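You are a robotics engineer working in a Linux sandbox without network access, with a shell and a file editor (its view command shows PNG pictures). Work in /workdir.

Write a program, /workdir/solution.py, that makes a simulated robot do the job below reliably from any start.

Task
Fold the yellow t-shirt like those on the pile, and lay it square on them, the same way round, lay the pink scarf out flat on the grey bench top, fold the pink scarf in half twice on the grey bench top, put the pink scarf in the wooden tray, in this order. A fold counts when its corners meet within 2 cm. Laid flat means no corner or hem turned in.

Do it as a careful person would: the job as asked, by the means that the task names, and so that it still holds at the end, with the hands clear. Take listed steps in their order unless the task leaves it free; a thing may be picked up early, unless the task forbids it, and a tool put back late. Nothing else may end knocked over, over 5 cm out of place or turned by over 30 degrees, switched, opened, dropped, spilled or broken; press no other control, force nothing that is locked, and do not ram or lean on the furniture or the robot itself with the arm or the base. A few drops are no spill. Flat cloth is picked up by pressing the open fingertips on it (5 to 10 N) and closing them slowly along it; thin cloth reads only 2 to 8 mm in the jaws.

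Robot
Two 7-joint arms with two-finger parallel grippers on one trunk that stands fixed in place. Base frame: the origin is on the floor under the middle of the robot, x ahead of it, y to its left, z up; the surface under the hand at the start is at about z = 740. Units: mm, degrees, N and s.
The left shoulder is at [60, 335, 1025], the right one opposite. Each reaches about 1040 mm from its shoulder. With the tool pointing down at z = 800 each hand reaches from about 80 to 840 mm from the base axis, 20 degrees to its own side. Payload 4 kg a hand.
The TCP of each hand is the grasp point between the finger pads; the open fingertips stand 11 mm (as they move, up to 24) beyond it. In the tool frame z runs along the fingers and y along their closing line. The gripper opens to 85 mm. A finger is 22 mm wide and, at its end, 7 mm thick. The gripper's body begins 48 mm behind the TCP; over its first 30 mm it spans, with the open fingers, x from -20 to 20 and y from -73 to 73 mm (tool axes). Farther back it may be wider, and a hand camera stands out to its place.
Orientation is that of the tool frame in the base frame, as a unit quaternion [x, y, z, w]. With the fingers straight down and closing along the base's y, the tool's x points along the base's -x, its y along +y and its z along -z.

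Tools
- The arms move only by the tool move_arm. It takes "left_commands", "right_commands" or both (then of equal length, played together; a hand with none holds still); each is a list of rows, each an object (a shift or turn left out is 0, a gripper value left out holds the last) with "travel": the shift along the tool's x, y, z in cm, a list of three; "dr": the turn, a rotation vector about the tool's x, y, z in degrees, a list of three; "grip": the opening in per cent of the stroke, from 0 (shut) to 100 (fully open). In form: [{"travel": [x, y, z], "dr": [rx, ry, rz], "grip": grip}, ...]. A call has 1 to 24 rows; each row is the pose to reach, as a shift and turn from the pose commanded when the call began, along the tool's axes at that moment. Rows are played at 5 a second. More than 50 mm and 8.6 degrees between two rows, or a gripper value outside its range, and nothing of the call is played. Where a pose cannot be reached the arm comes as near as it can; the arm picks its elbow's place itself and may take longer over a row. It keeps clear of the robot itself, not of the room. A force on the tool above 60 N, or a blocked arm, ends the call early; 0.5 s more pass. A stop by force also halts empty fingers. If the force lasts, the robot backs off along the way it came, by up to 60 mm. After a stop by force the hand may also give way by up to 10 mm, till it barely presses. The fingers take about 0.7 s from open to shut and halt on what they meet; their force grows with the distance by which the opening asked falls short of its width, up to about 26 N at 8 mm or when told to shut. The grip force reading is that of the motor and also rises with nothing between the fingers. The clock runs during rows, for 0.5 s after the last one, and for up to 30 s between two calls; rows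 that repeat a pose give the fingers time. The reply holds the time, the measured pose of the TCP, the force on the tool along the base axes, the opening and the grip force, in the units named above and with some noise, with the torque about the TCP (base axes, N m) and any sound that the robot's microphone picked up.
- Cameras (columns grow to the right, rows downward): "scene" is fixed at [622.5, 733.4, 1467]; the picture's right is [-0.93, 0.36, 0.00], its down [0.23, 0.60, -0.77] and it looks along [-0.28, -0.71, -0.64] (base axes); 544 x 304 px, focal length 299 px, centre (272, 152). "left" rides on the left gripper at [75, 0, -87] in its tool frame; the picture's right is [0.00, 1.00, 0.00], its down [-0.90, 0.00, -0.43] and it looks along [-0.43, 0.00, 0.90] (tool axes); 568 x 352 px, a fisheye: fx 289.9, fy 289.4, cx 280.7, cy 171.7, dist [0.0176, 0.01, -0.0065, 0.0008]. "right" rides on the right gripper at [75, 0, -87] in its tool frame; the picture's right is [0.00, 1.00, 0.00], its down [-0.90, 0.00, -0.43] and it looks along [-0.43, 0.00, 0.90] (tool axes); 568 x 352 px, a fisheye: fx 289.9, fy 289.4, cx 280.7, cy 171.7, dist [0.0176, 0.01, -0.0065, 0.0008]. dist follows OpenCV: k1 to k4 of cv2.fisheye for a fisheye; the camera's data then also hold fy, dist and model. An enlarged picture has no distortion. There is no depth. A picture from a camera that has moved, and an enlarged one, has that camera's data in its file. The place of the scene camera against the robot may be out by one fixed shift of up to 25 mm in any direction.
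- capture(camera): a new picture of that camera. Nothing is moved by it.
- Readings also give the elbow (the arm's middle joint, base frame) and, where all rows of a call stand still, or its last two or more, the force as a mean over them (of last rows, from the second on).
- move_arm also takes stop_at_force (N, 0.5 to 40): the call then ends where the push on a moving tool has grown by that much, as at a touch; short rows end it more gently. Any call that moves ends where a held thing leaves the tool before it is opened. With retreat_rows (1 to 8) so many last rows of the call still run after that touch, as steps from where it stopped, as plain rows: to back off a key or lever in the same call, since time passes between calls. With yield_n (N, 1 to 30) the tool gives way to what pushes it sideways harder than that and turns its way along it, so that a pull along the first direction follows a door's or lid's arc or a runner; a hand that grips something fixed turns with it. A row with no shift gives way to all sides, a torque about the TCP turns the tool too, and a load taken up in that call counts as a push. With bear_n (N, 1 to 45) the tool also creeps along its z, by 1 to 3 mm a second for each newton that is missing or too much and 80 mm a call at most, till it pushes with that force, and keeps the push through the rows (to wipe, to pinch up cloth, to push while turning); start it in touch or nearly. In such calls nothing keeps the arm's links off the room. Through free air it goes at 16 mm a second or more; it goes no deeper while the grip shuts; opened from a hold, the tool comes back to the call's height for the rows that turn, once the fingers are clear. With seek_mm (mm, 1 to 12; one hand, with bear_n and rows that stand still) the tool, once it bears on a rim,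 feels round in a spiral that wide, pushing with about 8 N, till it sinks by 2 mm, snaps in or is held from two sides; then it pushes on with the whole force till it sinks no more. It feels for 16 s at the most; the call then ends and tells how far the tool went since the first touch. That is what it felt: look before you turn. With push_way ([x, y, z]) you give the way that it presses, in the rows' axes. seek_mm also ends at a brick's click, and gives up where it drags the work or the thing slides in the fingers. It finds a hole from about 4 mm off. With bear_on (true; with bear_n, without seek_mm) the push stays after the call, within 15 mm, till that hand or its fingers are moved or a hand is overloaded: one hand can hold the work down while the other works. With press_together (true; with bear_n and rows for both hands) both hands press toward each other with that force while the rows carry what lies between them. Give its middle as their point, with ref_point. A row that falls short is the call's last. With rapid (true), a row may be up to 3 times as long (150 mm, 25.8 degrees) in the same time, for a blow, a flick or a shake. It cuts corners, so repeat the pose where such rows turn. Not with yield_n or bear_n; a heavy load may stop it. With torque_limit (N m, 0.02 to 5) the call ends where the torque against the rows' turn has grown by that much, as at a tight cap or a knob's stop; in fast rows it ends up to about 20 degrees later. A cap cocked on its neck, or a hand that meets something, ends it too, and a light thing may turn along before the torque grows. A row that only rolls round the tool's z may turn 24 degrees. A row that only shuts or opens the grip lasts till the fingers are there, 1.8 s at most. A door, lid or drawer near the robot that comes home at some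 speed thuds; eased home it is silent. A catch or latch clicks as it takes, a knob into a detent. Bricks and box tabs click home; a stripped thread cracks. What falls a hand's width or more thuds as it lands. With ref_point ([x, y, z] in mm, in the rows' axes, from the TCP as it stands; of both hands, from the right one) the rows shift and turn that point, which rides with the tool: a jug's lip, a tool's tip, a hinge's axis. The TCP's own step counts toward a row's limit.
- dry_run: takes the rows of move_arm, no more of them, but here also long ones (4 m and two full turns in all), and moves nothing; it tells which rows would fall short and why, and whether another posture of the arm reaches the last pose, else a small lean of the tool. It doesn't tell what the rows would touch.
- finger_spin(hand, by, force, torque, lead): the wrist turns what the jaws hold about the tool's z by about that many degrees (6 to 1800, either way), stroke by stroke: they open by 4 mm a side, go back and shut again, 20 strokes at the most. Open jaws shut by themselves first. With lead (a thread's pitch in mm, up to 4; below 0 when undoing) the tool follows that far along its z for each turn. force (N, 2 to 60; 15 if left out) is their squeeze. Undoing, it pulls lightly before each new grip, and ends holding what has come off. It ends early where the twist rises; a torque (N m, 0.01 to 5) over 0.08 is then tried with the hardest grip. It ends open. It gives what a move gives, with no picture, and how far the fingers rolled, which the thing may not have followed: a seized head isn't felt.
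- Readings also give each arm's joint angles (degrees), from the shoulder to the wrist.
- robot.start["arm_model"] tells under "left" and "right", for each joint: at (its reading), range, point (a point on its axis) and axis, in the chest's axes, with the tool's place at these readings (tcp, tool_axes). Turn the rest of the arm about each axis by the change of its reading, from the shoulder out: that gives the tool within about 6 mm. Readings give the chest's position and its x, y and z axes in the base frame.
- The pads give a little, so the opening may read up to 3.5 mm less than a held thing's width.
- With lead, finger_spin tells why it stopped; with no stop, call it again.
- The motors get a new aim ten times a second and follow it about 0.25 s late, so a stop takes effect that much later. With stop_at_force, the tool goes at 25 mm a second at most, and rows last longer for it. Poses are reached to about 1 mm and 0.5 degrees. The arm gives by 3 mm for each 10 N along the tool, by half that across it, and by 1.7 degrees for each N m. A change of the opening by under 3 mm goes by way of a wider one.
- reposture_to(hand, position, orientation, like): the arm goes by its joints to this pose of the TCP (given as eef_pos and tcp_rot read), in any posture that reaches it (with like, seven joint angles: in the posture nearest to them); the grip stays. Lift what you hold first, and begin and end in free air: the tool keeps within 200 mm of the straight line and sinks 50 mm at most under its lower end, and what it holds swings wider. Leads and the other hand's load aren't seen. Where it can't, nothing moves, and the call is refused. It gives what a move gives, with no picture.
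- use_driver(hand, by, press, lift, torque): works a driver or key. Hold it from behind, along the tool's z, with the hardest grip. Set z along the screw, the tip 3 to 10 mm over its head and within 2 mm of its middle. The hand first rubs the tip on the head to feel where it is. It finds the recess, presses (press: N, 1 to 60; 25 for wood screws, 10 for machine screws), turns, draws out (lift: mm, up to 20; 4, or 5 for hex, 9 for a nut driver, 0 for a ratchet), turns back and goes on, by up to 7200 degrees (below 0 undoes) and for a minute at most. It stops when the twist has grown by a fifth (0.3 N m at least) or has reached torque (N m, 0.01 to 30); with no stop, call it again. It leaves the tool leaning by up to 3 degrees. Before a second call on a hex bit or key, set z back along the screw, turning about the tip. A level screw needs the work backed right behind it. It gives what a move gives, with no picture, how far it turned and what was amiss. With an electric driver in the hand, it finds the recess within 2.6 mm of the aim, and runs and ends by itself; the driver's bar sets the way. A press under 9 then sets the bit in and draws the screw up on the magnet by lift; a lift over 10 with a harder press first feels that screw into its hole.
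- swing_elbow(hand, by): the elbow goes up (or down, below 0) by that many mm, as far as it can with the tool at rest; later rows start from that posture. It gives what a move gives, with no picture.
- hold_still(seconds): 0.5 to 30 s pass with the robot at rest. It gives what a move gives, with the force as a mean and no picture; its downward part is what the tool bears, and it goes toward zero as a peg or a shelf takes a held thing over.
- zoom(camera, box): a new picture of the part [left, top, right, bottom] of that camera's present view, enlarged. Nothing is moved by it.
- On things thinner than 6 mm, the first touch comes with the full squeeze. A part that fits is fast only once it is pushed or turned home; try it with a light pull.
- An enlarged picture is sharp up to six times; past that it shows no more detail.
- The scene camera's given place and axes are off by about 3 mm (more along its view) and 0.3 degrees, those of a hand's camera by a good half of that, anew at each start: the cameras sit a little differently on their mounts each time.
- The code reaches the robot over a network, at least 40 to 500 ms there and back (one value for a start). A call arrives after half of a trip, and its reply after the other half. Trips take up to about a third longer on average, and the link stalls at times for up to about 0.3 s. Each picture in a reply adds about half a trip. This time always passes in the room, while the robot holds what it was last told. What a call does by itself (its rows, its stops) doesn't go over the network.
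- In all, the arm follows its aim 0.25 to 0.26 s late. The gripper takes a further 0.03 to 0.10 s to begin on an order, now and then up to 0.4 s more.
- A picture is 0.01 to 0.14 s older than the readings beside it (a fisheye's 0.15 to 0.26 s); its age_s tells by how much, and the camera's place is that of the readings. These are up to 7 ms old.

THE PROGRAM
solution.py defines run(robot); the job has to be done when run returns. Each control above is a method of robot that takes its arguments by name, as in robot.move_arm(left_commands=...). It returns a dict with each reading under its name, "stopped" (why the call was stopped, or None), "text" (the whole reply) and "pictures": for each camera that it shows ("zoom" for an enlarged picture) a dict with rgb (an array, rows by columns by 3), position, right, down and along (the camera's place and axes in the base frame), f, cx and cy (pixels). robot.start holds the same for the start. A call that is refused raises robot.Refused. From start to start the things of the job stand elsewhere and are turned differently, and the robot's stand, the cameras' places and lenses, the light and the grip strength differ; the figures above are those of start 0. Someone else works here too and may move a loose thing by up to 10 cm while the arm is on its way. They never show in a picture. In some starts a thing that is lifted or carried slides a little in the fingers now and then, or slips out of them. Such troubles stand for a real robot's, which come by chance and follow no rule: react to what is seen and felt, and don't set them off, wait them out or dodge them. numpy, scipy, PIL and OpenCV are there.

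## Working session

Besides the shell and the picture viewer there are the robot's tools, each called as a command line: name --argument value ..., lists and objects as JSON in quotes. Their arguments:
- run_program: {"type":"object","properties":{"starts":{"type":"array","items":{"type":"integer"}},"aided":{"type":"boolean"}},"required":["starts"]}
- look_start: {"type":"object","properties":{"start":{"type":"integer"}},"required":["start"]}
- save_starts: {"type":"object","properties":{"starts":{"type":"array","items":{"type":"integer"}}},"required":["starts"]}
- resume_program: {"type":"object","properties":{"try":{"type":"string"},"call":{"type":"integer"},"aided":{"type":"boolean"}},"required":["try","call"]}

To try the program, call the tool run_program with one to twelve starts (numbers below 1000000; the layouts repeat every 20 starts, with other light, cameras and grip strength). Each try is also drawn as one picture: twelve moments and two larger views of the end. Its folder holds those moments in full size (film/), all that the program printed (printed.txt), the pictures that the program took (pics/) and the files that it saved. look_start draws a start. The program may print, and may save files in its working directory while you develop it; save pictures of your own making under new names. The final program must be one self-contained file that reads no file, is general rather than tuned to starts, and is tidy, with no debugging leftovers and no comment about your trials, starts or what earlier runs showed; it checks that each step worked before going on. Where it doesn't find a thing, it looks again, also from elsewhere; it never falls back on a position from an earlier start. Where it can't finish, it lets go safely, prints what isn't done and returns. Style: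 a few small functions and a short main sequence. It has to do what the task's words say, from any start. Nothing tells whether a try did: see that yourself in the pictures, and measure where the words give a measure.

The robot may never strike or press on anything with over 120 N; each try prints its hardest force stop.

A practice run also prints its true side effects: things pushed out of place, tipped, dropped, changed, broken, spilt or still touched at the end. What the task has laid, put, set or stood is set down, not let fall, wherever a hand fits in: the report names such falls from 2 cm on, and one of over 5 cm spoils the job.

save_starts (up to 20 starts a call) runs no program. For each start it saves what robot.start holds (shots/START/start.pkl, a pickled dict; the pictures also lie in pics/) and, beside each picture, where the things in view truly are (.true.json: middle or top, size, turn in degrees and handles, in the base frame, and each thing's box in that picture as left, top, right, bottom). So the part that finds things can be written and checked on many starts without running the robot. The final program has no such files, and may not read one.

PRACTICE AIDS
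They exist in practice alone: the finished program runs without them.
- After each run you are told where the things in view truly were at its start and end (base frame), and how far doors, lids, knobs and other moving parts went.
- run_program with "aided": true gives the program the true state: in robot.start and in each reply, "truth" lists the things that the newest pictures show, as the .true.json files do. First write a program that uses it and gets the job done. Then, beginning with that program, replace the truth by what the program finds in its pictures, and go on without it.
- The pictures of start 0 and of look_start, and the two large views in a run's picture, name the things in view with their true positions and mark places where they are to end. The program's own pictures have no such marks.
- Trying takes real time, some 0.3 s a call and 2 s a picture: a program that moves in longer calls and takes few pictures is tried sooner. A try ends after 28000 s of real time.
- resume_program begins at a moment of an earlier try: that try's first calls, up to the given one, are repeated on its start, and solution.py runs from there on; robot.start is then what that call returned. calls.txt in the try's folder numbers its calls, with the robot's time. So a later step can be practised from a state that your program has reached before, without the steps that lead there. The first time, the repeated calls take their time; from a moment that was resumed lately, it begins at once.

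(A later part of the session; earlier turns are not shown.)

```bash
cd /workdir && cat src/m.py src/v.py
```

```text
import contextlib
import itertools
from collections import namedtuple

import cv2
import numpy as np
from scipy.ndimage import maximum_filter1d
from scipy.spatial import cKDTree
from scipy.spatial.transform import Rotation as Rot

HANDS = ("left", "right")
SIDE = {"left": 1, "right": -1}
SHOULDER = {"left": np.array([60.0, 335.0, 1025.0]), "right": np.array([60.0, -335.0, 1025.0])}
UPPER_ARM, FOREARM, HAND, FINGERTIP = 421.0, 314.0, 334.0, 24.0
BENCH = 740.0
DOWN = Rot.from_quat([1, 0, 0, 0])
norm = np.linalg.norm


# ---------------------------------------------------------------- geometry

def vec(*parts):
    return np.hstack(parts).astype(float)


def unit(v):
    return np.asarray(v, float) / (norm(v) + 1e-9)


def left_of(v):
    return vec(-v[1], v[0])


def bearing(v):
    return np.degrees(np.arctan2(v[1], v[0]))


def heading(degrees):
    return vec(np.cos(np.radians(degrees)), np.sin(np.radians(degrees)))


def wrap(angle, period=360):
    return (angle + period / 2) % period - period / 2


# ---------------------------------------------------------------- moving

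def attitude(pose):
    """A pose is x, y, z of the shut fingertips, yaw, the fingers' lean toward x and y, and the opening."""
    return Rot.from_rotvec([pose[5], -pose[4], 0], degrees=True) * Rot.from_euler("z", pose[3], degrees=True) * DOWN


def tcp(pose):
    return pose[:3] - attitude(pose).apply([0, 0, FINGERTIP])


def shortening(gap):
    """How far the fingertips draw back as they open."""
    return 13 * (max(gap - 14, 0) / 71) ** 2.15


def lowest_at(pose, z):
    """The pose, raised or lowered so that the lowest corner of the fingers is at height z."""
    wide = pose[6] / 2 + 7
    corners = attitude(pose).apply([[x, y, -shortening(pose[6])] for x in (-11, 11) for y in (-wide, wide)])
    return vec(pose[:2], z - corners[:, 2].min(), pose[3:])


def within_reach(hand, pose):
    """The pose, with the fingers leaning as far as the arm needs to get there."""
    pose = pose.copy()
    out = unit((pose[:3] - SHOULDER[hand])[:2])
    for _ in range(85):
        along = attitude(pose).apply([0, 0, 1])
        wrist = pose[:3] - HAND * along - SHOULDER[hand]
        d = norm(wrist)
        if d < 262:
            pose[4:6] -= out
            continue
        if norm((wrist + SHOULDER[hand])[:2]) < 268:
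            pose[4:6] -= unit(pose[:2])
            continue
        if d < UPPER_ARM + FOREARM - 18:
            slope = np.arcsin(wrist[2] / d) - np.arccos(np.clip((d * d + FOREARM**2 - UPPER_ARM**2) / (2 * d * FOREARM), -1, 1))
            if along @ vec(np.cos(slope) * unit(wrist[:2]), np.sin(slope)) > np.cos(np.radians(108)):
                break
        pose[4:6] += out
    return pose


class Arms:
    """Moves the hands through poses given in the base frame."""

    def __init__(self, robot):
        self.robot, self.last = robot, dict(robot.start)
        self.pose = {h: self.measured(h, -100 * SIDE[h] * np.sign(self.last[h + "_joint angles"][6])) for h in HANDS}
        for hand in HANDS:
            self.reposture(hand, self.at(hand, yaw=0))

    def measured(self, hand, yaw_near):
        turn = Rot.from_quat(self.last[hand + "_tcp_rot"])
        along = turn.apply([0, 0, 1])
        lean = unit(along[:2]) * np.degrees(np.arccos(np.clip(-along[2], -1, 1)))
        yaw = bearing((Rot.from_rotvec([-lean[1], lean[0], 0], degrees=True) * turn).apply([1, 0, 0]))
        return vec(self.last[hand + "_eef_pos"] + FINGERTIP * along, yaw_near + wrap(yaw - yaw_near), lean, self.last[hand + "_width"])

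    def at(self, hand, xy=None, z=None, yaw=None, lean=None, gap=None):
        pose = self.pose[hand].copy()
        for part, value in ((slice(0, 2), xy), (2, z), (3, yaw), (slice(4, 6), lean), (6, gap)):
            if value is not None:
                pose[part] = value
        return pose

    def rows(self, hand, poses):
        start, back = tcp(self.pose[hand]), attitude(self.pose[hand]).inv()
        return [{"travel": (back.apply(tcp(p) - start) / 10).tolist(), "dr": (back * attitude(p)).as_rotvec(degrees=True).tolist(),
                 "grip": float(np.clip(p[6] / 0.85, 0, 100))} for p in poses]

    def plan(self, goals, step, turn):
        """The goals, cut into steps that are short enough for a row each."""
        path = {h: [self.pose[h]] for goal in goals for h in goal}
        for goal in goals:
            ends = {h: within_reach(h, goal[h]) if h in goal else path[h][-1] for h in path}
            fewest = max(int(max(norm((ends[h] - path[h][-1])[:3]) / step, norm((ends[h] - path[h][-1])[3:6]) / turn)) for h in path) + 1
            for n in range(fewest, fewest + 40):
                legs = {h: [within_reach(h, vec(p[:6], ends[h][6])) for p in np.linspace(path[h][-1], ends[h], n + 1)[1:]] for h in path}
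                if all(np.degrees((attitude(a).inv() * attitude(b)).magnitude()) <= turn for h in path for a, b in zip(path[h][-1:] + legs[h], legs[h])):
                    break
            else:
                legs = {h: list(np.linspace(path[h][-1], ends[h], 2 * fewest + 1)[1:]) for h in path}
            for h in path:
                path[h] += legs[h]
        return [dict(zip(path, poses)) for poses in zip(*path.values())][1:]

    def elbow_inward(self, hand):
        wrist = self.pose[hand][:3] - attitude(self.pose[hand]).apply([0, 0, HAND]) - SHOULDER[hand]
        return -SIDE[hand] * (self.last[hand + "_elbow"] - SHOULDER[hand])[:2] @ left_of(unit(wrist[:2]))

    def reposture(self, hand, pose):
        """Goes to a pose in free air by the joints, to end with the elbow up and the joints far from their limits."""
        out = bearing(pose[:2] - SHOULDER[hand][:2])
        like = vec(-SIDE[hand] * out, 20, 0, 85, 0, 80, SIDE[hand] * (out - pose[3]))
        with contextlib.suppress(self.robot.Refused):
            self.last.update(self.robot.reposture_to(hand=hand, position=tcp(pose).tolist(), orientation=attitude(pose).as_quat().tolist(), like=like.tolist()))
            self.pose[hand] = pose

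    def raise_elbows(self, beyond=80):
        for hand in HANDS:
            if abs(self.last[hand + "_joint angles"][0]) > 130 and self.pose[hand][2] > BENCH + 100 and self.pose[hand][6] > 0:
                self.reposture(hand, self.pose[hand])
            if self.elbow_inward(hand) > beyond:
                self.last.update(self.robot.swing_elbow(hand=hand, by=float(self.elbow_inward(hand) ** 2 / 520)))

    def move(self, *goals, step=45.0, hitches=2, **options):
        """Goes through the goals, each a pose by hand, passing over a few steps that fall short. Tells whether it got to the end."""
        rapid = step > 46
        steps = self.plan(goals, step, 25 if rapid else 8.4)
        for first in range(0, len(steps), 24):
            part = steps[first:first + 24]
            commands = {h + "_commands": self.rows(h, [poses[h] for poses in part]) for h in part[0]}
            self.last.update(self.robot.move_arm(**commands, **options, **({"rapid": True} if rapid else {})))
            if self.last["stopped"] or "out of reach" in self.last["text"]:
                break
            self.pose.update(part[-1])
        else:
            return True
        self.pose.update({h: vec(self.measured(h, pose[3])[:6], part[-1][h][6]) for h, pose in part[len(part) // 2].items()})
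        if self.last["stopped"] or not hitches:
            return False
        self.raise_elbows(60)
        reached = first + np.argmin([sum(norm((pose - self.pose[h])[:6]) for h, pose in poses.items()) for poses in part])
        return self.move(*(steps[reached + 2:] or steps[-1:]), step=step, hitches=hitches - 1, **options)


# ---------------------------------------------------------------- seeing

HUES = {"yellow": (41, 10, 0.53), "pink": (335, 22, 0.22), "teal": (183, 22, 0.4), "brown": (16, 14, 0.25)}
BENCH_X = (195, 985)
Corner = namedtuple("Corner", "xy out bend")


def project(camera, points):
    d = np.asarray(points, float) - camera["position"]
    x, y, z = d @ camera["right"], d @ camera["down"], d @ camera["along"]
    if camera.get("model") == "fisheye":
        r = np.hypot(x, y) + 1e-9
        angle = np.arctan2(r, z)
        scale = angle * np.polyval([*camera["dist"][::-1], 1], angle**2) / r
    else:
        scale = 1 / np.maximum(z, 1e-3)
    return np.stack([camera["cx"] + camera["f"] * x * scale, camera["cy"] + camera.get("fy", camera["f"]) * y * scale], -1)


def disc(radius):
    return cv2.getStructuringElement(cv2.MORPH_ELLIPSE, (2 * radius + 1,) * 2)


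class TopView:
    """A picture redrawn from above on a level plane, 1 mm to the pixel; columns run along x and rows along y."""

    def __init__(self, camera, y, z=BENCH + 3, span=420):
        self.origin = vec(BENCH_X[0], round(y) - span)
        ys, xs = np.mgrid[:2 * span, :BENCH_X[1] - BENCH_X[0]]
        where = project(camera, np.dstack([xs + self.origin[0], ys + self.origin[1], np.full(xs.shape, z)])).astype(np.float32)
        rgb = cv2.remap(np.asarray(camera["rgb"], np.float32), where, None, cv2.INTER_LINEAR)
        self.seen = rgb.max(2) > 0
        pale = rgb[(rgb.min(2) > 0.62 * rgb.max(2)) & (rgb.min(2) > 55)]
        self.rgb = rgb / (np.median(pale, 0) if len(pale) else np.float32(128))
        self.hue, self.saturation, self.value = cv2.split(cv2.cvtColor(cv2.GaussianBlur(self.rgb, (0, 0), 1), cv2.COLOR_RGB2HSV))

    def coloured(self, colour):
        hue, spread, saturation = HUES[colour]
        return ((abs(wrap(self.hue - hue)) < spread) & (self.saturation > saturation) & (self.value > 0.2)).astype(np.uint8)

    def outline(self, colour):
        """The outline of the largest patch of that colour, in the base frame; None if there is none."""
        mask = cv2.morphologyEx(cv2.morphologyEx(self.coloured(colour), cv2.MORPH_CLOSE, disc(3)), cv2.MORPH_OPEN, disc(2))
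        patch = max(cv2.findContours(mask, cv2.RETR_EXTERNAL, cv2.CHAIN_APPROX_NONE)[0], key=cv2.contourArea, default=None)
        return None if patch is None or cv2.contourArea(patch) < 5000 else evenly(cv2.approxPolyDP(patch, 1, True)[:, 0] + self.origin)

    def shows_all(self, outline):
        inner = cv2.erode(np.uint8(self.seen), disc(5), borderValue=0)
        return inner[tuple(np.int32(outline - self.origin).T[::-1])].all()

    def white_within(self, outline):
        """The area of white print inside an outline."""
        inner = cv2.erode(cv2.fillPoly(np.zeros(self.seen.shape, np.uint8), [np.int32(outline - self.origin)], 1), disc(8))
        return np.count_nonzero(inner & (self.saturation < 0.65 * np.median(self.saturation[inner > 0])))


def rectangle(outline, near=0.0):
    """Middle, bearing (the side nearest to the given one) and size of the tightest rectangle round an outline."""
    middle, _, angle = cv2.minAreaRect(np.float32(outline))
    angle = near + wrap(angle - near, 90)
    return vec(middle), angle, vec(np.ptp(outline @ heading(angle)), np.ptp(outline @ heading(angle + 90)))


def folded_shirt(outline):
    """The rectangle round a folded shirt, with its bearing toward the neck: the end that fills it least."""
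    middle, angle, size = rectangle(outline)
    angle += 90 * (size[1] > size[0])
    end = np.linspace([max(size), -0.8 * min(size)], [max(size), 0.8 * min(size)], 30) / 2
    return rectangle(outline, max(wrap(angle), wrap(angle + 180), key=lambda way: misses(outline, placed(end, middle, way)).mean()))


def misses(outline, points):
    return cKDTree(outline).query(points)[0]


def evenly(polygon):
    """Points every 3 mm along a polygon, anticlockwise."""
    ring = np.vstack([polygon, polygon[:1]])[::1 if cv2.contourArea(np.float32(polygon), True) > 0 else -1]
    run = vec(0, np.cumsum(norm(np.diff(ring, axis=0), axis=1)))
    return np.stack([np.interp(np.arange(0, run[-1], 3), run, axis) for axis in ring.T], 1)


def chords(outline, back, ahead):
    d = np.roll(outline, -ahead, 0) - np.roll(outline, back, 0)
    return d / (norm(d, axis=1, keepdims=True) + 1e-9)


def corners(outline, least=40, legs=10):
    """Place, outward bearing and bend of each outer corner of an outline, the sharpest first."""
    before, after = bearing(chords(outline, legs, 0).T), bearing(chords(outline, 0, legs).T)
    bend = wrap(after - before)
    peaks = np.flatnonzero((bend == maximum_filter1d(bend, 2 * legs + 1, mode="wrap")) & (bend > least))
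    found = []
    for i in peaks[np.argsort(-bend[peaks])]:
        out, near = before[i] + bend[i] / 2 - 90, np.roll(outline, legs // 2 - i, 0)[:legs + 1]
        found.append(Corner(near[np.argmax(near @ heading(out))], wrap(out), bend[i]))
    return found


def placed(points, origin, angle):
    return np.asarray(points, float) @ np.array([heading(angle), heading(angle + 90)]) + origin


def fit(polygon, outline):
    """Lays a polygon along as much of an outline as it can: the share of it that matches, its origin and its bearing."""
    shape, tangents = evenly(polygon), chords(outline, 2, 2)
    tree = cKDTree(np.hstack([outline, 14 * tangents]))
    best = (0, outline.mean(0), 0)
    for seen, own in itertools.product(corners(outline)[:9], corners(shape, 70)):
        angle = seen.out - own.out
        origin = seen.xy - placed(own.xy, 0, angle)
        for slack in (45, 35, 25, 18, 14, 12, 12):
            points = placed(shape[::3], origin, angle)
            distance, i = tree.query(np.hstack([points, 14 * chords(points, 1, 1)]))
            weight, (tx, ty) = np.exp(-(distance / slack) ** 2), tangents[i].T
            rows = np.stack([-ty, tx, ((points - origin) * tangents[i]).sum(1) / 200], 1)
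            errors = ((outline[i] - points) * rows[:, :2]).sum(1)
            change = np.linalg.solve(rows.T * weight @ rows + 0.3 * np.eye(3), rows.T * weight @ errors)
            origin, angle = origin + change[:2], angle + np.degrees(change[2] / 200)
        best = max(best, (weight.mean(), origin, wrap(angle)), key=lambda found: found[0])
    return best
```

```bash
cd /workdir && cat src/h.py src/shirt.py
```

```text
# ---------------------------------------------------------------- handling cloth

FAST = 110.0


class Mishap(Exception):
    """A step did not work and has to be begun again."""


def check(good, otherwise):
    if not good:
        raise Mishap(otherwise)


def other(hand):
    return HANDS[hand == "left"]


def holds(arms, hand):
    return arms.pose[hand][6] == 0 and 0.8 < arms.last[hand + "_width"] < 22


def aside(arms, hand, xy):
    """The pose in which an idle hand waits while the other works at a place."""
    return arms.at(hand, (450, SIDE[hand] * np.clip(SIDE[hand] * xy[1] + 420, 120, 480)), 1040, 0, 0, 85)


def look(arms, xy, height, hand=None, z=BENCH + 3):
    """Looks down on a place with one hand's camera; the other hand, if it is empty, moves out of the picture."""
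    hand = hand or HANDS[int(xy[1] < 0)]
    goal, idle = {hand: arms.at(hand, (np.clip(xy[0] - 60, 400, 650), xy[1]), BENCH + height, 0, (15, 0), 85)}, other(hand)
    if not holds(arms, idle):
        goal[idle] = aside(arms, idle, xy)
    arms.move({h: arms.at(h, z=max(arms.pose[h][2], BENCH + 130)) for h in goal}, goal, goal, step=FAST)
    return TopView(arms.robot.zoom(camera=hand, box=[130, 0, 430, 260])["pictures"]["zoom"], xy[1], z)


def find(arms, colour, xy, height, whole=True, **options):
    """The outline of the thing of that colour, and the view of it. Looks again from elsewhere till it shows whole."""
    elsewhere = [(560, 0), (560, -450), (560, 450)]
    while True:
        view = look(arms, xy, height, **options)
        outline = view.outline(colour)
        if whole and outline is not None and not view.shows_all(outline):
            view = look(arms, outline.mean(0), min(height + 120, 560), **options)
            outline = view.outline(colour)
        if outline is not None:
            return outline, view
        check(elsewhere, f"nothing {colour} is to be seen")
        xy, height = elsewhere.pop(0), 540


def jaws(arms, hand, xy, closing, yaw_near=None, lean=0, gap=45):
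    """The pose with the open fingers over a place, closing along a bearing; to reach far they lean so that both stay level."""
    yaw_near = SIDE[hand] * 15 if yaw_near is None else yaw_near
    pose = arms.at(hand, xy, BENCH, yaw_near + wrap(closing - 90 - yaw_near, 180), lean, gap)
    gain = heading(pose[3]) @ unit(xy - SHOULDER[hand][:2])
    for _ in range(35):
        if abs(gain) > 0.3 and norm(within_reach(hand, pose) - pose) > 0:
            pose[4:6] += np.sign(gain) * heading(pose[3])
    return within_reach(hand, pose)


def press(arms, poses, floor, force):
    """Lowers the fingertips till they bear on what lies there with about that force."""
    arms.move(*({h: lowest_at(p, floor + z) for h, p in poses.items()} for z in (20, 10, 5, 2, 2 - force / 2)), stop_at_force=20)
    check(all(arms.pose[h][2] < lowest_at(p, floor + 11)[2] for h, p in poses.items()), "something is in the way of the fingers")
    for _ in range(4):
        lacking = {h: force - arms.last[h + "_force"][2] for h in poses}
        if max(map(abs, lacking.values())) < 3:
            break
        arms.move({h: arms.at(h, z=arms.pose[h][2] - lacking[h] / 2.2) for h in poses})


def shut(arms, hands):
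    """Shuts the jaws along the cloth; two hands come together by the length that they gather from between them."""
    between = heading(facing(arms) + 90)
    shift = {h: vec(-SIDE[h] * (len(hands) - 1) * 0.4 * arms.pose[h][6] * abs(heading(arms.pose[h][3] + 90) @ between) * between,
                    shortening(arms.pose[h][6])) for h in hands}
    arms.move(*({h: vec(arms.pose[h][:3] + min(part, 1) * shift[h] + [0, 0, part], arms.pose[h][3:6], 0) for h in hands}
                for part in np.linspace(0.3, 2.1, 7)))


def pinch(arms, poses, inside, floor=BENCH, above=110):
    """Pinches the cloth up; a hand that comes up empty tries again nearer to a point inside."""
    empty = dict(poses)
    arms.move({h: lowest_at(p, floor + above) for h, p in poses.items()}, step=FAST)
    arms.raise_elbows()
    for _ in range(3):
        check(arms.move({h: lowest_at(empty[h], floor + 45) if h in empty else arms.at(h, z=floor + 12) for h in poses}), "the cloth is out of reach")
        press(arms, empty, floor, 7)
        shut(arms, empty)
        up = {h: arms.at(h, z=floor + 60) for h in poses}
        if not arms.move(up, step=25):
            arms.move(up, step=25)
        empty = {h: vec(p[:2] + 7 * unit(inside - p[:2]), p[2:]) for h, p in {**poses, **empty}.items() if not holds(arms, h)}
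        if not empty:
            return
    raise Mishap("the cloth cannot be pinched up")


def carry(arms, *goals, step=45.0):
    """Moves, and checks that the shut hands still hold the cloth."""
    arrived = arms.move(*goals, step=step)
    check(all(holds(arms, h) for h in HANDS if arms.pose[h][6] == 0), "the cloth slipped out of the fingers")
    check(arrived, "the arms could not carry the cloth all the way")


def let_go(arms, away, hands=HANDS, gap=30):
    """Opens the jaws a little while they draw off the cloth along a bearing."""
    arms.move(*({h: arms.at(h, arms.pose[h][:2] + off * heading(away), arms.pose[h][2] + up, gap=gap) for h in hands}
                for off, up in ((0.27 * gap, 3), (gap / 2, 6), (0.67 * gap, 12), (gap, 40), (gap, 80))))


def set_down(arms, place):
    """Lowers whatever the hands hold on to the free part of the bench and lets go of it."""
    holding = [h for h in HANDS if holds(arms, h)]
    for hand in set(HANDS) - set(holding):
        arms.move({hand: arms.at(hand, gap=60)}, {hand: arms.at(hand, z=max(arms.pose[hand][2], 1000), gap=60)},
                  {hand: arms.at(hand, (450, place[1] + SIDE[hand] * 400), 1040, 0, 0, 60)})
    if holding:
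        arms.move({h: arms.at(h, z=BENCH + 400) for h in holding})
        for ahead, height in ((-80, 480), (120, 15)):
            arms.move(abreast(arms, place, 0, ahead, height) if len(holding) == 2 else
                      {h: arms.at(h, place + [ahead, 0], BENCH + height, 0, 0) for h in holding})
        let_go(arms, 0, holding, 60)


def natural(xy):
    """The bearing that two hands side by side face most easily at a place."""
    return np.mean([bearing(xy - SHOULDER[h][:2]) for h in HANDS])


def free_side(place):
    """1 where two hands at a place can turn to the left more freely, else -1."""
    return 1 if place[1] < 0 else -1


def span(arms):
    return norm((arms.pose["left"] - arms.pose["right"])[:2])


def facing(arms):
    return wrap(bearing(arms.pose["left"] - arms.pose["right"]) - 90)


def abreast(arms, origin, face, ahead, height, width=None, lean=0):
    """Both hands side by side, facing and leaning along a bearing, so far ahead of a point and so high above the bench."""
    half, turn = (width or span(arms)) / 2 * heading(face + 90), wrap(face - facing(arms))
    return {h: arms.at(h, origin + ahead * heading(face) + SIDE[h] * half, BENCH + height, arms.pose[h][3] + turn, lean * heading(face))
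            for h in HANDS}


def raised(arms, height, width=None):
    return abreast(arms, (arms.pose["left"] + arms.pose["right"])[:2] / 2, facing(arms), 0, height, width)


def stretch(arms, most):
    """Draws the hands apart till the cloth between them is taut, and gives their distance."""
    arms.move(raised(arms, arms.pose["left"][2] - BENCH, most), step=8, stop_at_force=1.5)
    return span(arms)


# ---------------------------------------------------------------- the t-shirt

HALF_SHIRT = np.array([[0, 158], [255, 158], [252, 197], [328, 245], [396, 135], [438, 52], [420, 20]], float)
SHIRT = np.vstack([HALF_SHIRT, HALF_SHIRT[::-1] * [1, -1]])
HEMS, CUFFS = SHIRT[[0, -1]], SHIRT[[3, -4]]
BODY = np.array([(x, y) for x, y in evenly(SHIRT) if abs(y) < 130 or 30 < x < 230])
PILE_TOP = 781.0


def jaws_at_tip(arms, hand, tip, depth):
    return jaws(arms, hand, tip.xy - depth * heading(tip.out), tip.out)


def tips_at(outline, points):
    """The corners of an outline that lie at two points, the left one first; None unless both show, side by side."""
    tips = [min(corners(outline), key=lambda tip: norm(tip.xy - point)) for point in points]
    if max(norm(tip.xy - point) for tip, point in zip(tips, points)) < 36 and abs(unit(tips[0].xy - tips[1].xy)[1]) > 0.25:
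        return sorted(tips, key=lambda tip: -tip.xy[1])


def drape(arms, place, way, height, width, most):
    """Stretches the shirt between the hands and draws it out over the bench, away from the robot (way 1) or toward it (-1)."""
    start = abreast(arms, place, 0, 0, height, width)
    carry(arms, raised(arms, 170), {h: vec(p[:3], np.clip(p[3], -60, 60), p[4:]) for h, p in start.items()})
    width = stretch(arms, most) - 6
    path = ((-160, height), (-160, height - 60), (90, 115), (235, 45), (260, 6)) if way > 0 else ((280, height), (260, height - 60), (0, 120), (-195, 40), (-220, 5))
    carry(arms, *(abreast(arms, place, 0, ahead, z, width) for ahead, z in path))
    let_go(arms, 90 - 90 * way, gap=45)


def unfurl(arms, place, outline, tip):
    """Draws the shirt out into a strip by one tip, takes its far end with the other hand and spreads it."""
    def right(x, y, height):
        return {"right": arms.at("right", place + [x, y], BENCH + height, 0, 0)}

    arms.move({"left": arms.at("left", (450, place[1] + 480), 1100, 0, 0)}, step=FAST)
    pinch(arms, {"right": jaws_at_tip(arms, "right", tip, 15)}, outline.mean(0), above=170)
    carry(arms, {"right": arms.at("right", z=BENCH + 330)}, right(30, 100, 520), right(30, -100, 240), right(60, -300, 80))
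    outline, _ = find(arms, "yellow", place + [30, 100], 380, hand="left", whole=False)
    end = max(corners(outline), key=lambda corner: norm(corner.xy - arms.pose["right"][:2]))
    pinch(arms, {"left": jaws_at_tip(arms, "left", end, 15)}, outline.mean(0))
    drape(arms, place, 1, 410, span(arms) - 20, 540)


def spread_shirt(arms, place, xy):
    """Lays the shirt flat, print up and neck away from the robot; gives the middle of its hem and its bearing."""
    height = 400
    for _ in range(9):
        outline, view = find(arms, "yellow", xy, height)
        share, origin, angle = fit(SHIRT, outline)
        flat = misses(outline, placed(BODY, origin, angle)).max() < 30 and abs(angle) < 30
        if flat and view.white_within(outline) > 600:
            return origin, angle
        hems, cuffs = (share > 0.38 and tips_at(outline, placed(pair, origin, angle)) for pair in (HEMS, CUFFS))
        if flat or not (hems or cuffs):
            unfurl(arms, place, outline, (hems or corners(outline))[0])
        else:
            pinch(arms, {h: jaws_at_tip(arms, h, tip, 20) for h, tip in zip(HANDS, hems or cuffs)}, outline.mean(0))
            drape(arms, place, *((-1, 465, 255, 330) if hems else (1, 400, 420, 520)))
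        xy, height = place, 540
    raise Mishap("the t-shirt does not lie flat")


def fold_sides(arms, place, origin, angle):
    """Hangs the shirt from one fold line and lays it down forth and back, so that both sides end underneath."""
    side = free_side(place)
    line = placed([[15, 80 * side], [404, 80 * side]], origin, angle)
    pinch(arms, {h: jaws(arms, h, xy, angle + 90) for h, xy in zip(HANDS[::side], line)}, line.mean(0))
    width, centre, face = span(arms) + 3, place - [45, 0], 65 * side
    carry(arms, raised(arms, 120), abreast(arms, centre, face, 100, 335, width))
    arms.raise_elbows()
    path = ((-70, 158), (-208, 88), (-100, 107), (0, 72), (50, 30), (70, 6))
    carry(arms, *(abreast(arms, centre, face, ahead, z, width) for ahead, z in path), step=30)
    let_go(arms, face)


def over_pile(arms, pile, ahead, height, width):
    """Both hands over the pile, drawn toward the left shoulder where the left arm would not reach so far."""
    middle, neck, _ = pile
    poses = abreast(arms, middle, neck, ahead, height, width)
    poses["left"][4:6] = 25 * heading(neck - 90)
    out = poses["left"][:3] - SHOULDER["left"]
    return {h: vec(p[:2] - max(norm(out) - 1035, 0) * unit(out[:2]), p[2:]) for h, p in poses.items()}


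def lay_on_pile(arms, strip, pile):
    """Hangs the strip from its middle and lays it on the pile, the hem half under the neck half."""
    middle, neck, size = folded_shirt(strip)
    check(400 < size[0] < 480 and 150 < size[1] < 225, "the sides of the t-shirt are not folded in")
    along, across = placed(strip - middle, 0, -neck).T
    crease = size[0] / 2 - 230
    edges = across[abs(along - crease) < 20]
    left, right = placed([[crease, edges.max() - 27], [crease, edges.min() + 16]], middle, neck)
    pinch(arms, {"left": jaws(arms, "left", left, neck, neck - 90, 25 * heading(neck - 90)), "right": jaws(arms, "right", right, neck, neck - 90)}, middle, BENCH + 2)
    width = span(arms)
    carry(arms, {h: arms.at(h, z=BENCH + 270) for h in HANDS}, over_pile(arms, pile, 132, 290, width))
    path = [over_pile(arms, pile, ahead, z, width) for ahead, z in ((127, 228), (72, 213), (-58, 85), (-93, 55))]
    carry(arms, *path[:-1], {h: lowest_at(within_reach(h, p), PILE_TOP + 12) for h, p in path[-1].items()}, step=30)
    let_go(arms, pile[1] + 180)
```

```bash
cd /workdir && cat src/dev.py src/devs.py s.sh src/pile.py src/w5.py; ls; ls tries | tail -30
```

```text
import pickle, os, json, glob, builtins, time, sys, traceback
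T0 = time.time()
START = int(os.getcwd().split('start')[1].split('_')[0]) if 'start' in os.getcwd() else 0
def print(*a, **k):
    with open('log.txt','a') as f: builtins.print(*a, file=f)
def log(A, n, hands=HANDS, joints=False):
    L = A.last
    M = {h: A.measured(h, A.pose[h][3]) for h in hands}
    print('%-9s %.0f/%.1f'%(n, time.time()-T0, L['clock']), *[f"| {h[0]} {np.round(M[h][:6]).astype(int).tolist()} e{norm((M[h]-A.pose[h])[:3]):.0f} " + (f"q{np.round(L[h+'_joint angles']).astype(int).tolist()} ez{L[h+'_elbow'][2]:.0f}" if joints else f"F{np.round(L[h+'_force']).astype(int).tolist()} w{L[h+'_width']} el{A.elbow_inward(h):.0f} q{L[h+'_joint angles'][6]:.0f}") for h in hands])
TRUTH = {}
class Spy:
    def __init__(s, r): s.r = r; s.start = r.start; s.Refused = r.Refused; s.n = 0
    def __getattr__(s, name):
        def call(**k):
            r = getattr(s.r, name)(**k); s.n += 1
            if name in ('move_arm','swing_elbow','reposture_to'):
                extra=[l[:170] for l in r['text'].split('\n') if not l.startswith(('left_','right_','clock','chest','stops so')) and 'joints allow' not in l and 'as much as was asked' not in l and l.strip()]
                if extra: print('   !', s.n, *extra)
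            elif name in ('zoom','capture'):
                print('   pic', s.n, name, k.get('camera'))
                for t in r.get('truth',[]):
                    d = {k: t.get(k) for k in (('own_corners','neck','lies_open','top_z') if 'top_z' in t else ('centre','yaw') if 'tilt' in t else ()) if k in t}
                    if d and TRUTH.get(t['name']) != d: print('   truth', t['name'].replace('folded ','')[:4], str(d).replace('.0,',',').replace('.0]',']').replace("'",''))
                    if d: TRUTH[t['name']] = d
            return r
        return call
def side(A, p, half=45):
    if 'scene' not in A.robot.start.setdefault('pictures',{}): A.robot.start['pictures']['scene'] = A.robot.capture(camera='scene')['pictures']['scene']
    u,v = project(A.robot.start['pictures']['scene'], p); u=np.clip(u,half*1.6,543-half*1.6); v=np.clip(v,half,303-half)
    A.robot.zoom(camera='scene', box=[int(u-half*1.6),int(v-half),int(u+half*1.6),int(v+half)])
def own(): return np.array(TRUTH['pink scarf']['own_corners'], float)
def _wrap(name):
    f = globals()[name]
    def g(A, *a, **k):
        try: return f(A, *a, **k)
        finally: log(A, name, list(a[0]) if name in ('press','shut','pinch','carry') else HANDS)
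    globals()[name] = g
for _n in ('shut','pinch','carry','stretch','let_go'): _wrap(_n)
def _show(name, fmt):
    f = globals()[name]
    def g(*a, **k):
        r = f(*a, **k); print(name, fmt(r, *a)); return r
    globals()[name] = g
R0 = lambda x: str(np.round(x).astype(int).tolist()).replace(' ','')
_show('fit', lambda r,*a: '%.2f %s %d'%(r[0],R0(r[1]),r[2]))
_show('folded_shirt', lambda r,*a: ' '.join(map(R0,r)))
ORDER = []
def rep(n, f, o=None):
    if 'pink scarf' not in TRUTH: return print('>>', n, o is None or R0(rectangle(o,f)[2]))
    q = own(); d = placed(q[:,:2]-q[:,:2].mean(0), 0, -f); i = ORDER or [0,1,2,3]
    print('>>', n, '' if o is None else R0(rectangle(o,f)[2]), R0(d[i]), 'z', R0(q[i,2]-740), 'max %d'%max(norm(a-b) for a in d for b in d))
_fit = fit
def fit(shape, o):
    sc, org, ang = _fit(shape, o)
    if shape is SCARF:
        F = natural(org)-20*(1 if org[1]<30 else -1); Q = placed(SCARF, org, F+wrap(ang-F,90))
        print('flat %.2f'%sc, R0(misses(o,Q)), TRUTH.get('pink scarf',{}).get('lies_open',''))
    return sc, org, ang
_fo = fold_once
def fold_once(A, place, s, o):
    m, a, _ = rectangle(o, natural(place)+70*s); Q = placed(SCARF, m, a)
    if 'pink scarf' in TRUTH: ORDER[:] = [np.argmin(norm(own()[:,:2]-p,axis=1)) for p in Q[[3,0,1,2]]][::s]
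    o = _fo(A, place, s, o); rep('fold1', natural(place)+70*s, o); return o
def _after(name, label, face):
    f = globals()[name]
    def g(A, *a):
        o = f(A, *a); rep(label, face, o)
        if label == 'tray': T = a[2]; print('off', R0(placed(rectangle(o)[0]-T[0],0,-T[1])), round(rectangle(o,T[1])[1]-T[1]))
        return o
    globals()[name] = g
_after('fold_again','fold2',0); _after('square_corners','square',0); _after('put_in_tray','tray',-90)
def peek(A, n, hand, f=None):
    A.robot.zoom(camera=hand, box=[130,110,430,350]); rep(n, facing(A) if f is None else f)
_soa = shut_on_arch
def shut_on_arch(A, hand, pose):
    peek(A, 'arch', hand)
    _soa(A, hand, pose); log(A, 'work_jaws_shut')
    if PEEK: peek(A, 'shut', hand)
_carry = carry
def carry(A, *g, **k):
    _carry(A, *g, **k)
    if PEEK and span(A) < 160 and A.pose['left'][2] > 890: side(A, A.pose['left'][:3]-[0,60,70]); rep('hung', facing(A))
PEEK = False
class Mishap(Exception):
    def __init__(s, m): super().__init__(m); print('MISHAP', m)
_run = run
def run(robot):
    print(time.ctime(), 'variant', VARIANT); _run(Spy(robot)); print(time.ctime())
_find = find
def find(A, *a, **k):
    if A.last['clock'] > LIMIT: raise SystemExit
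    return _find(A, *a, **k)
LIMIT = 1e9; VARIANT = ''
FORCE = [0]
_h2 = holds_two_layers
def holds_two_layers(A, h):
    print('>> w', h, A.last[h+'_width']); return _h2(A, h) and FORCE[0] != sum(A.pose[k][6]==0 for k in HANDS)
_pbl = pinch_both_layers
def pinch_both_layers(A, s, half):
    if len(FORCE) > 1: FORCE[0] = 0; rep('again', rectangle(half, natural(half.mean(0))+70*s)[1], half); print('>> undo')
    FORCE.append(0); return _pbl(A, s, half)
_sc = scoop_crease
def scoop_crease(A, *a):
    _sc(A, *a); log(A, 'pinch', ['left'])
#!/bin/bash
date; for d in $(ls -d /workdir/runs/$1_start* | sort -V); do echo "== ${d##*start} $(head -1 $d/log.txt | cut -c33-) $(grep -h -E "^flat" $d/log.txt | tail -n +2 | cut -d' ' -f2,3 | tr '\n' ';')"; grep -h -E "^>> (w|undo|first|second)" $d/log.txt | sed -E 's/>> //; s/w (.)[a-z]+ /\1/' | tr '\n' ' '; echo; grep -h -E "^(>>|MISHAP|off)" $d/log.txt | grep -v -E "^>> (w|undo|first|second|${2:-zzz})" | cut -c1-120; grep -h '!' $d/log.txt | grep -v "held thing left" | sed 's/hand out of reach, approached as far as the arm can//' | cut -c1-110 | head -2; done
"""pile.py RUN: the shirt on the pile with the pile's outline before"""
exec(open('/workdir/src/tools.py').read())
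run=sys.argv[1]; ims=[];L=[]; W=390
for d in sorted(glob.glob(f'/workdir/runs/{run}_start*')):
    P=zooms(d); pile=None
    for p in P[2:]:
        c=load(p)
        if abs(c['position'][2]-1290)>40: continue
        v=TopView(c,c['position'][1],781.0); t=v.outline('teal')
        if pile is None:
            if t is not None and abs(t.mean(0)[1]-c['position'][1])<40: pile=folded_shirt(t); T=t
            continue
        o=TopView(c,c['position'][1],795.0).outline('yellow'); m,a,s=rectangle(o,pile[1]); h=150; M=pile[0]
        im=cv2.resize(ortho(c,M[0]-h,M[0]+h,M[1]-h,M[1]+h,z=795,res=2*h/W),(W,W))
        cv2.polylines(im,[np.int32(np.stack([M[1]+h-T[:,1],M[0]+h-T[:,0]],1)*W/2/h)],True,(0,0,255),1)
        print(d[-3:], 'off',np.round(placed(m-M,0,-pile[1])), 'turn %.0f'%(a-pile[1]), np.round(s), np.round(pile[2]))
        ims.append(im); L.append(d.split('start')[1]); break
mont(ims,'/workdir/v/pile.png',4,W,L)
import sys,re,glob,numpy as np,ast
rows=[]
for run in sys.argv[1:]:
  for d in sorted(glob.glob(f'/workdir/runs/{run}_start*')):
    q=flat=None; lays=0; n=0; W=[]; st=None
    for l in open(d+'/log.txt'):
        if 'truth pink' in l: q=np.array(ast.literal_eval(re.search(r'\[\[.*\]\]',l).group()),float)[:,:2]
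        if l.startswith('flat'): flat=q; lays+=1; fl=l.split()[1:3]
        if l.startswith('>> w'): W.append(l.split()[2][0]+l.split()[3])
        if l.startswith('>> fold1'):
            c=np.array(ast.literal_eval(l.split()[3])); n+=1; W=[]
            sg=np.sign(c[0,1]); off=sg*(c[0,1]+c[3,1]-c[1,1]-c[2,1])/2
            f=np.radians(58 if sg>0 else -62); a=np.array([np.cos(f),np.sin(f)]); b=np.array([-a[1],a[0]])*sg
            u=(flat-flat.mean(0))@a; v=(flat-flat.mean(0))@b
            idx=[int(np.argmax(su*u+sv*v)) for su,sv in ((1,1),(-1,1),(-1,-1),(1,-1))]
            P=flat[idx]; shear=(np.linalg.norm(P[0]-P[2])-np.linalg.norm(P[1]-P[3]))/2**.5
            st=f"{d[-12:-9]}_{d.split('start')[1]:>3} #{n} lays{lays-1} {''.join(map(str,idx))} shear {shear:5.1f} off {off:5.1f} across {c[0,0]-c[1,0]:3d} {c[3,0]-c[2,0]:3d} len {abs(c[0,1]-c[3,1])} {abs(c[1,1]-c[2,1])}"; lays=0; key=''.join(map(str,idx))
        if l.startswith('>> fold2') and st: rows.append((key,st+' => '+l.split()[-1]+' '+' '.join(W[:2]))); st=None
for r in sorted(rows): print(r[1])
b.sh
cnt
g.sh
old
pics
runs
s.sh
shots
solution.py
src
start0
vls: cannot access 'tries': No such file or directory
```

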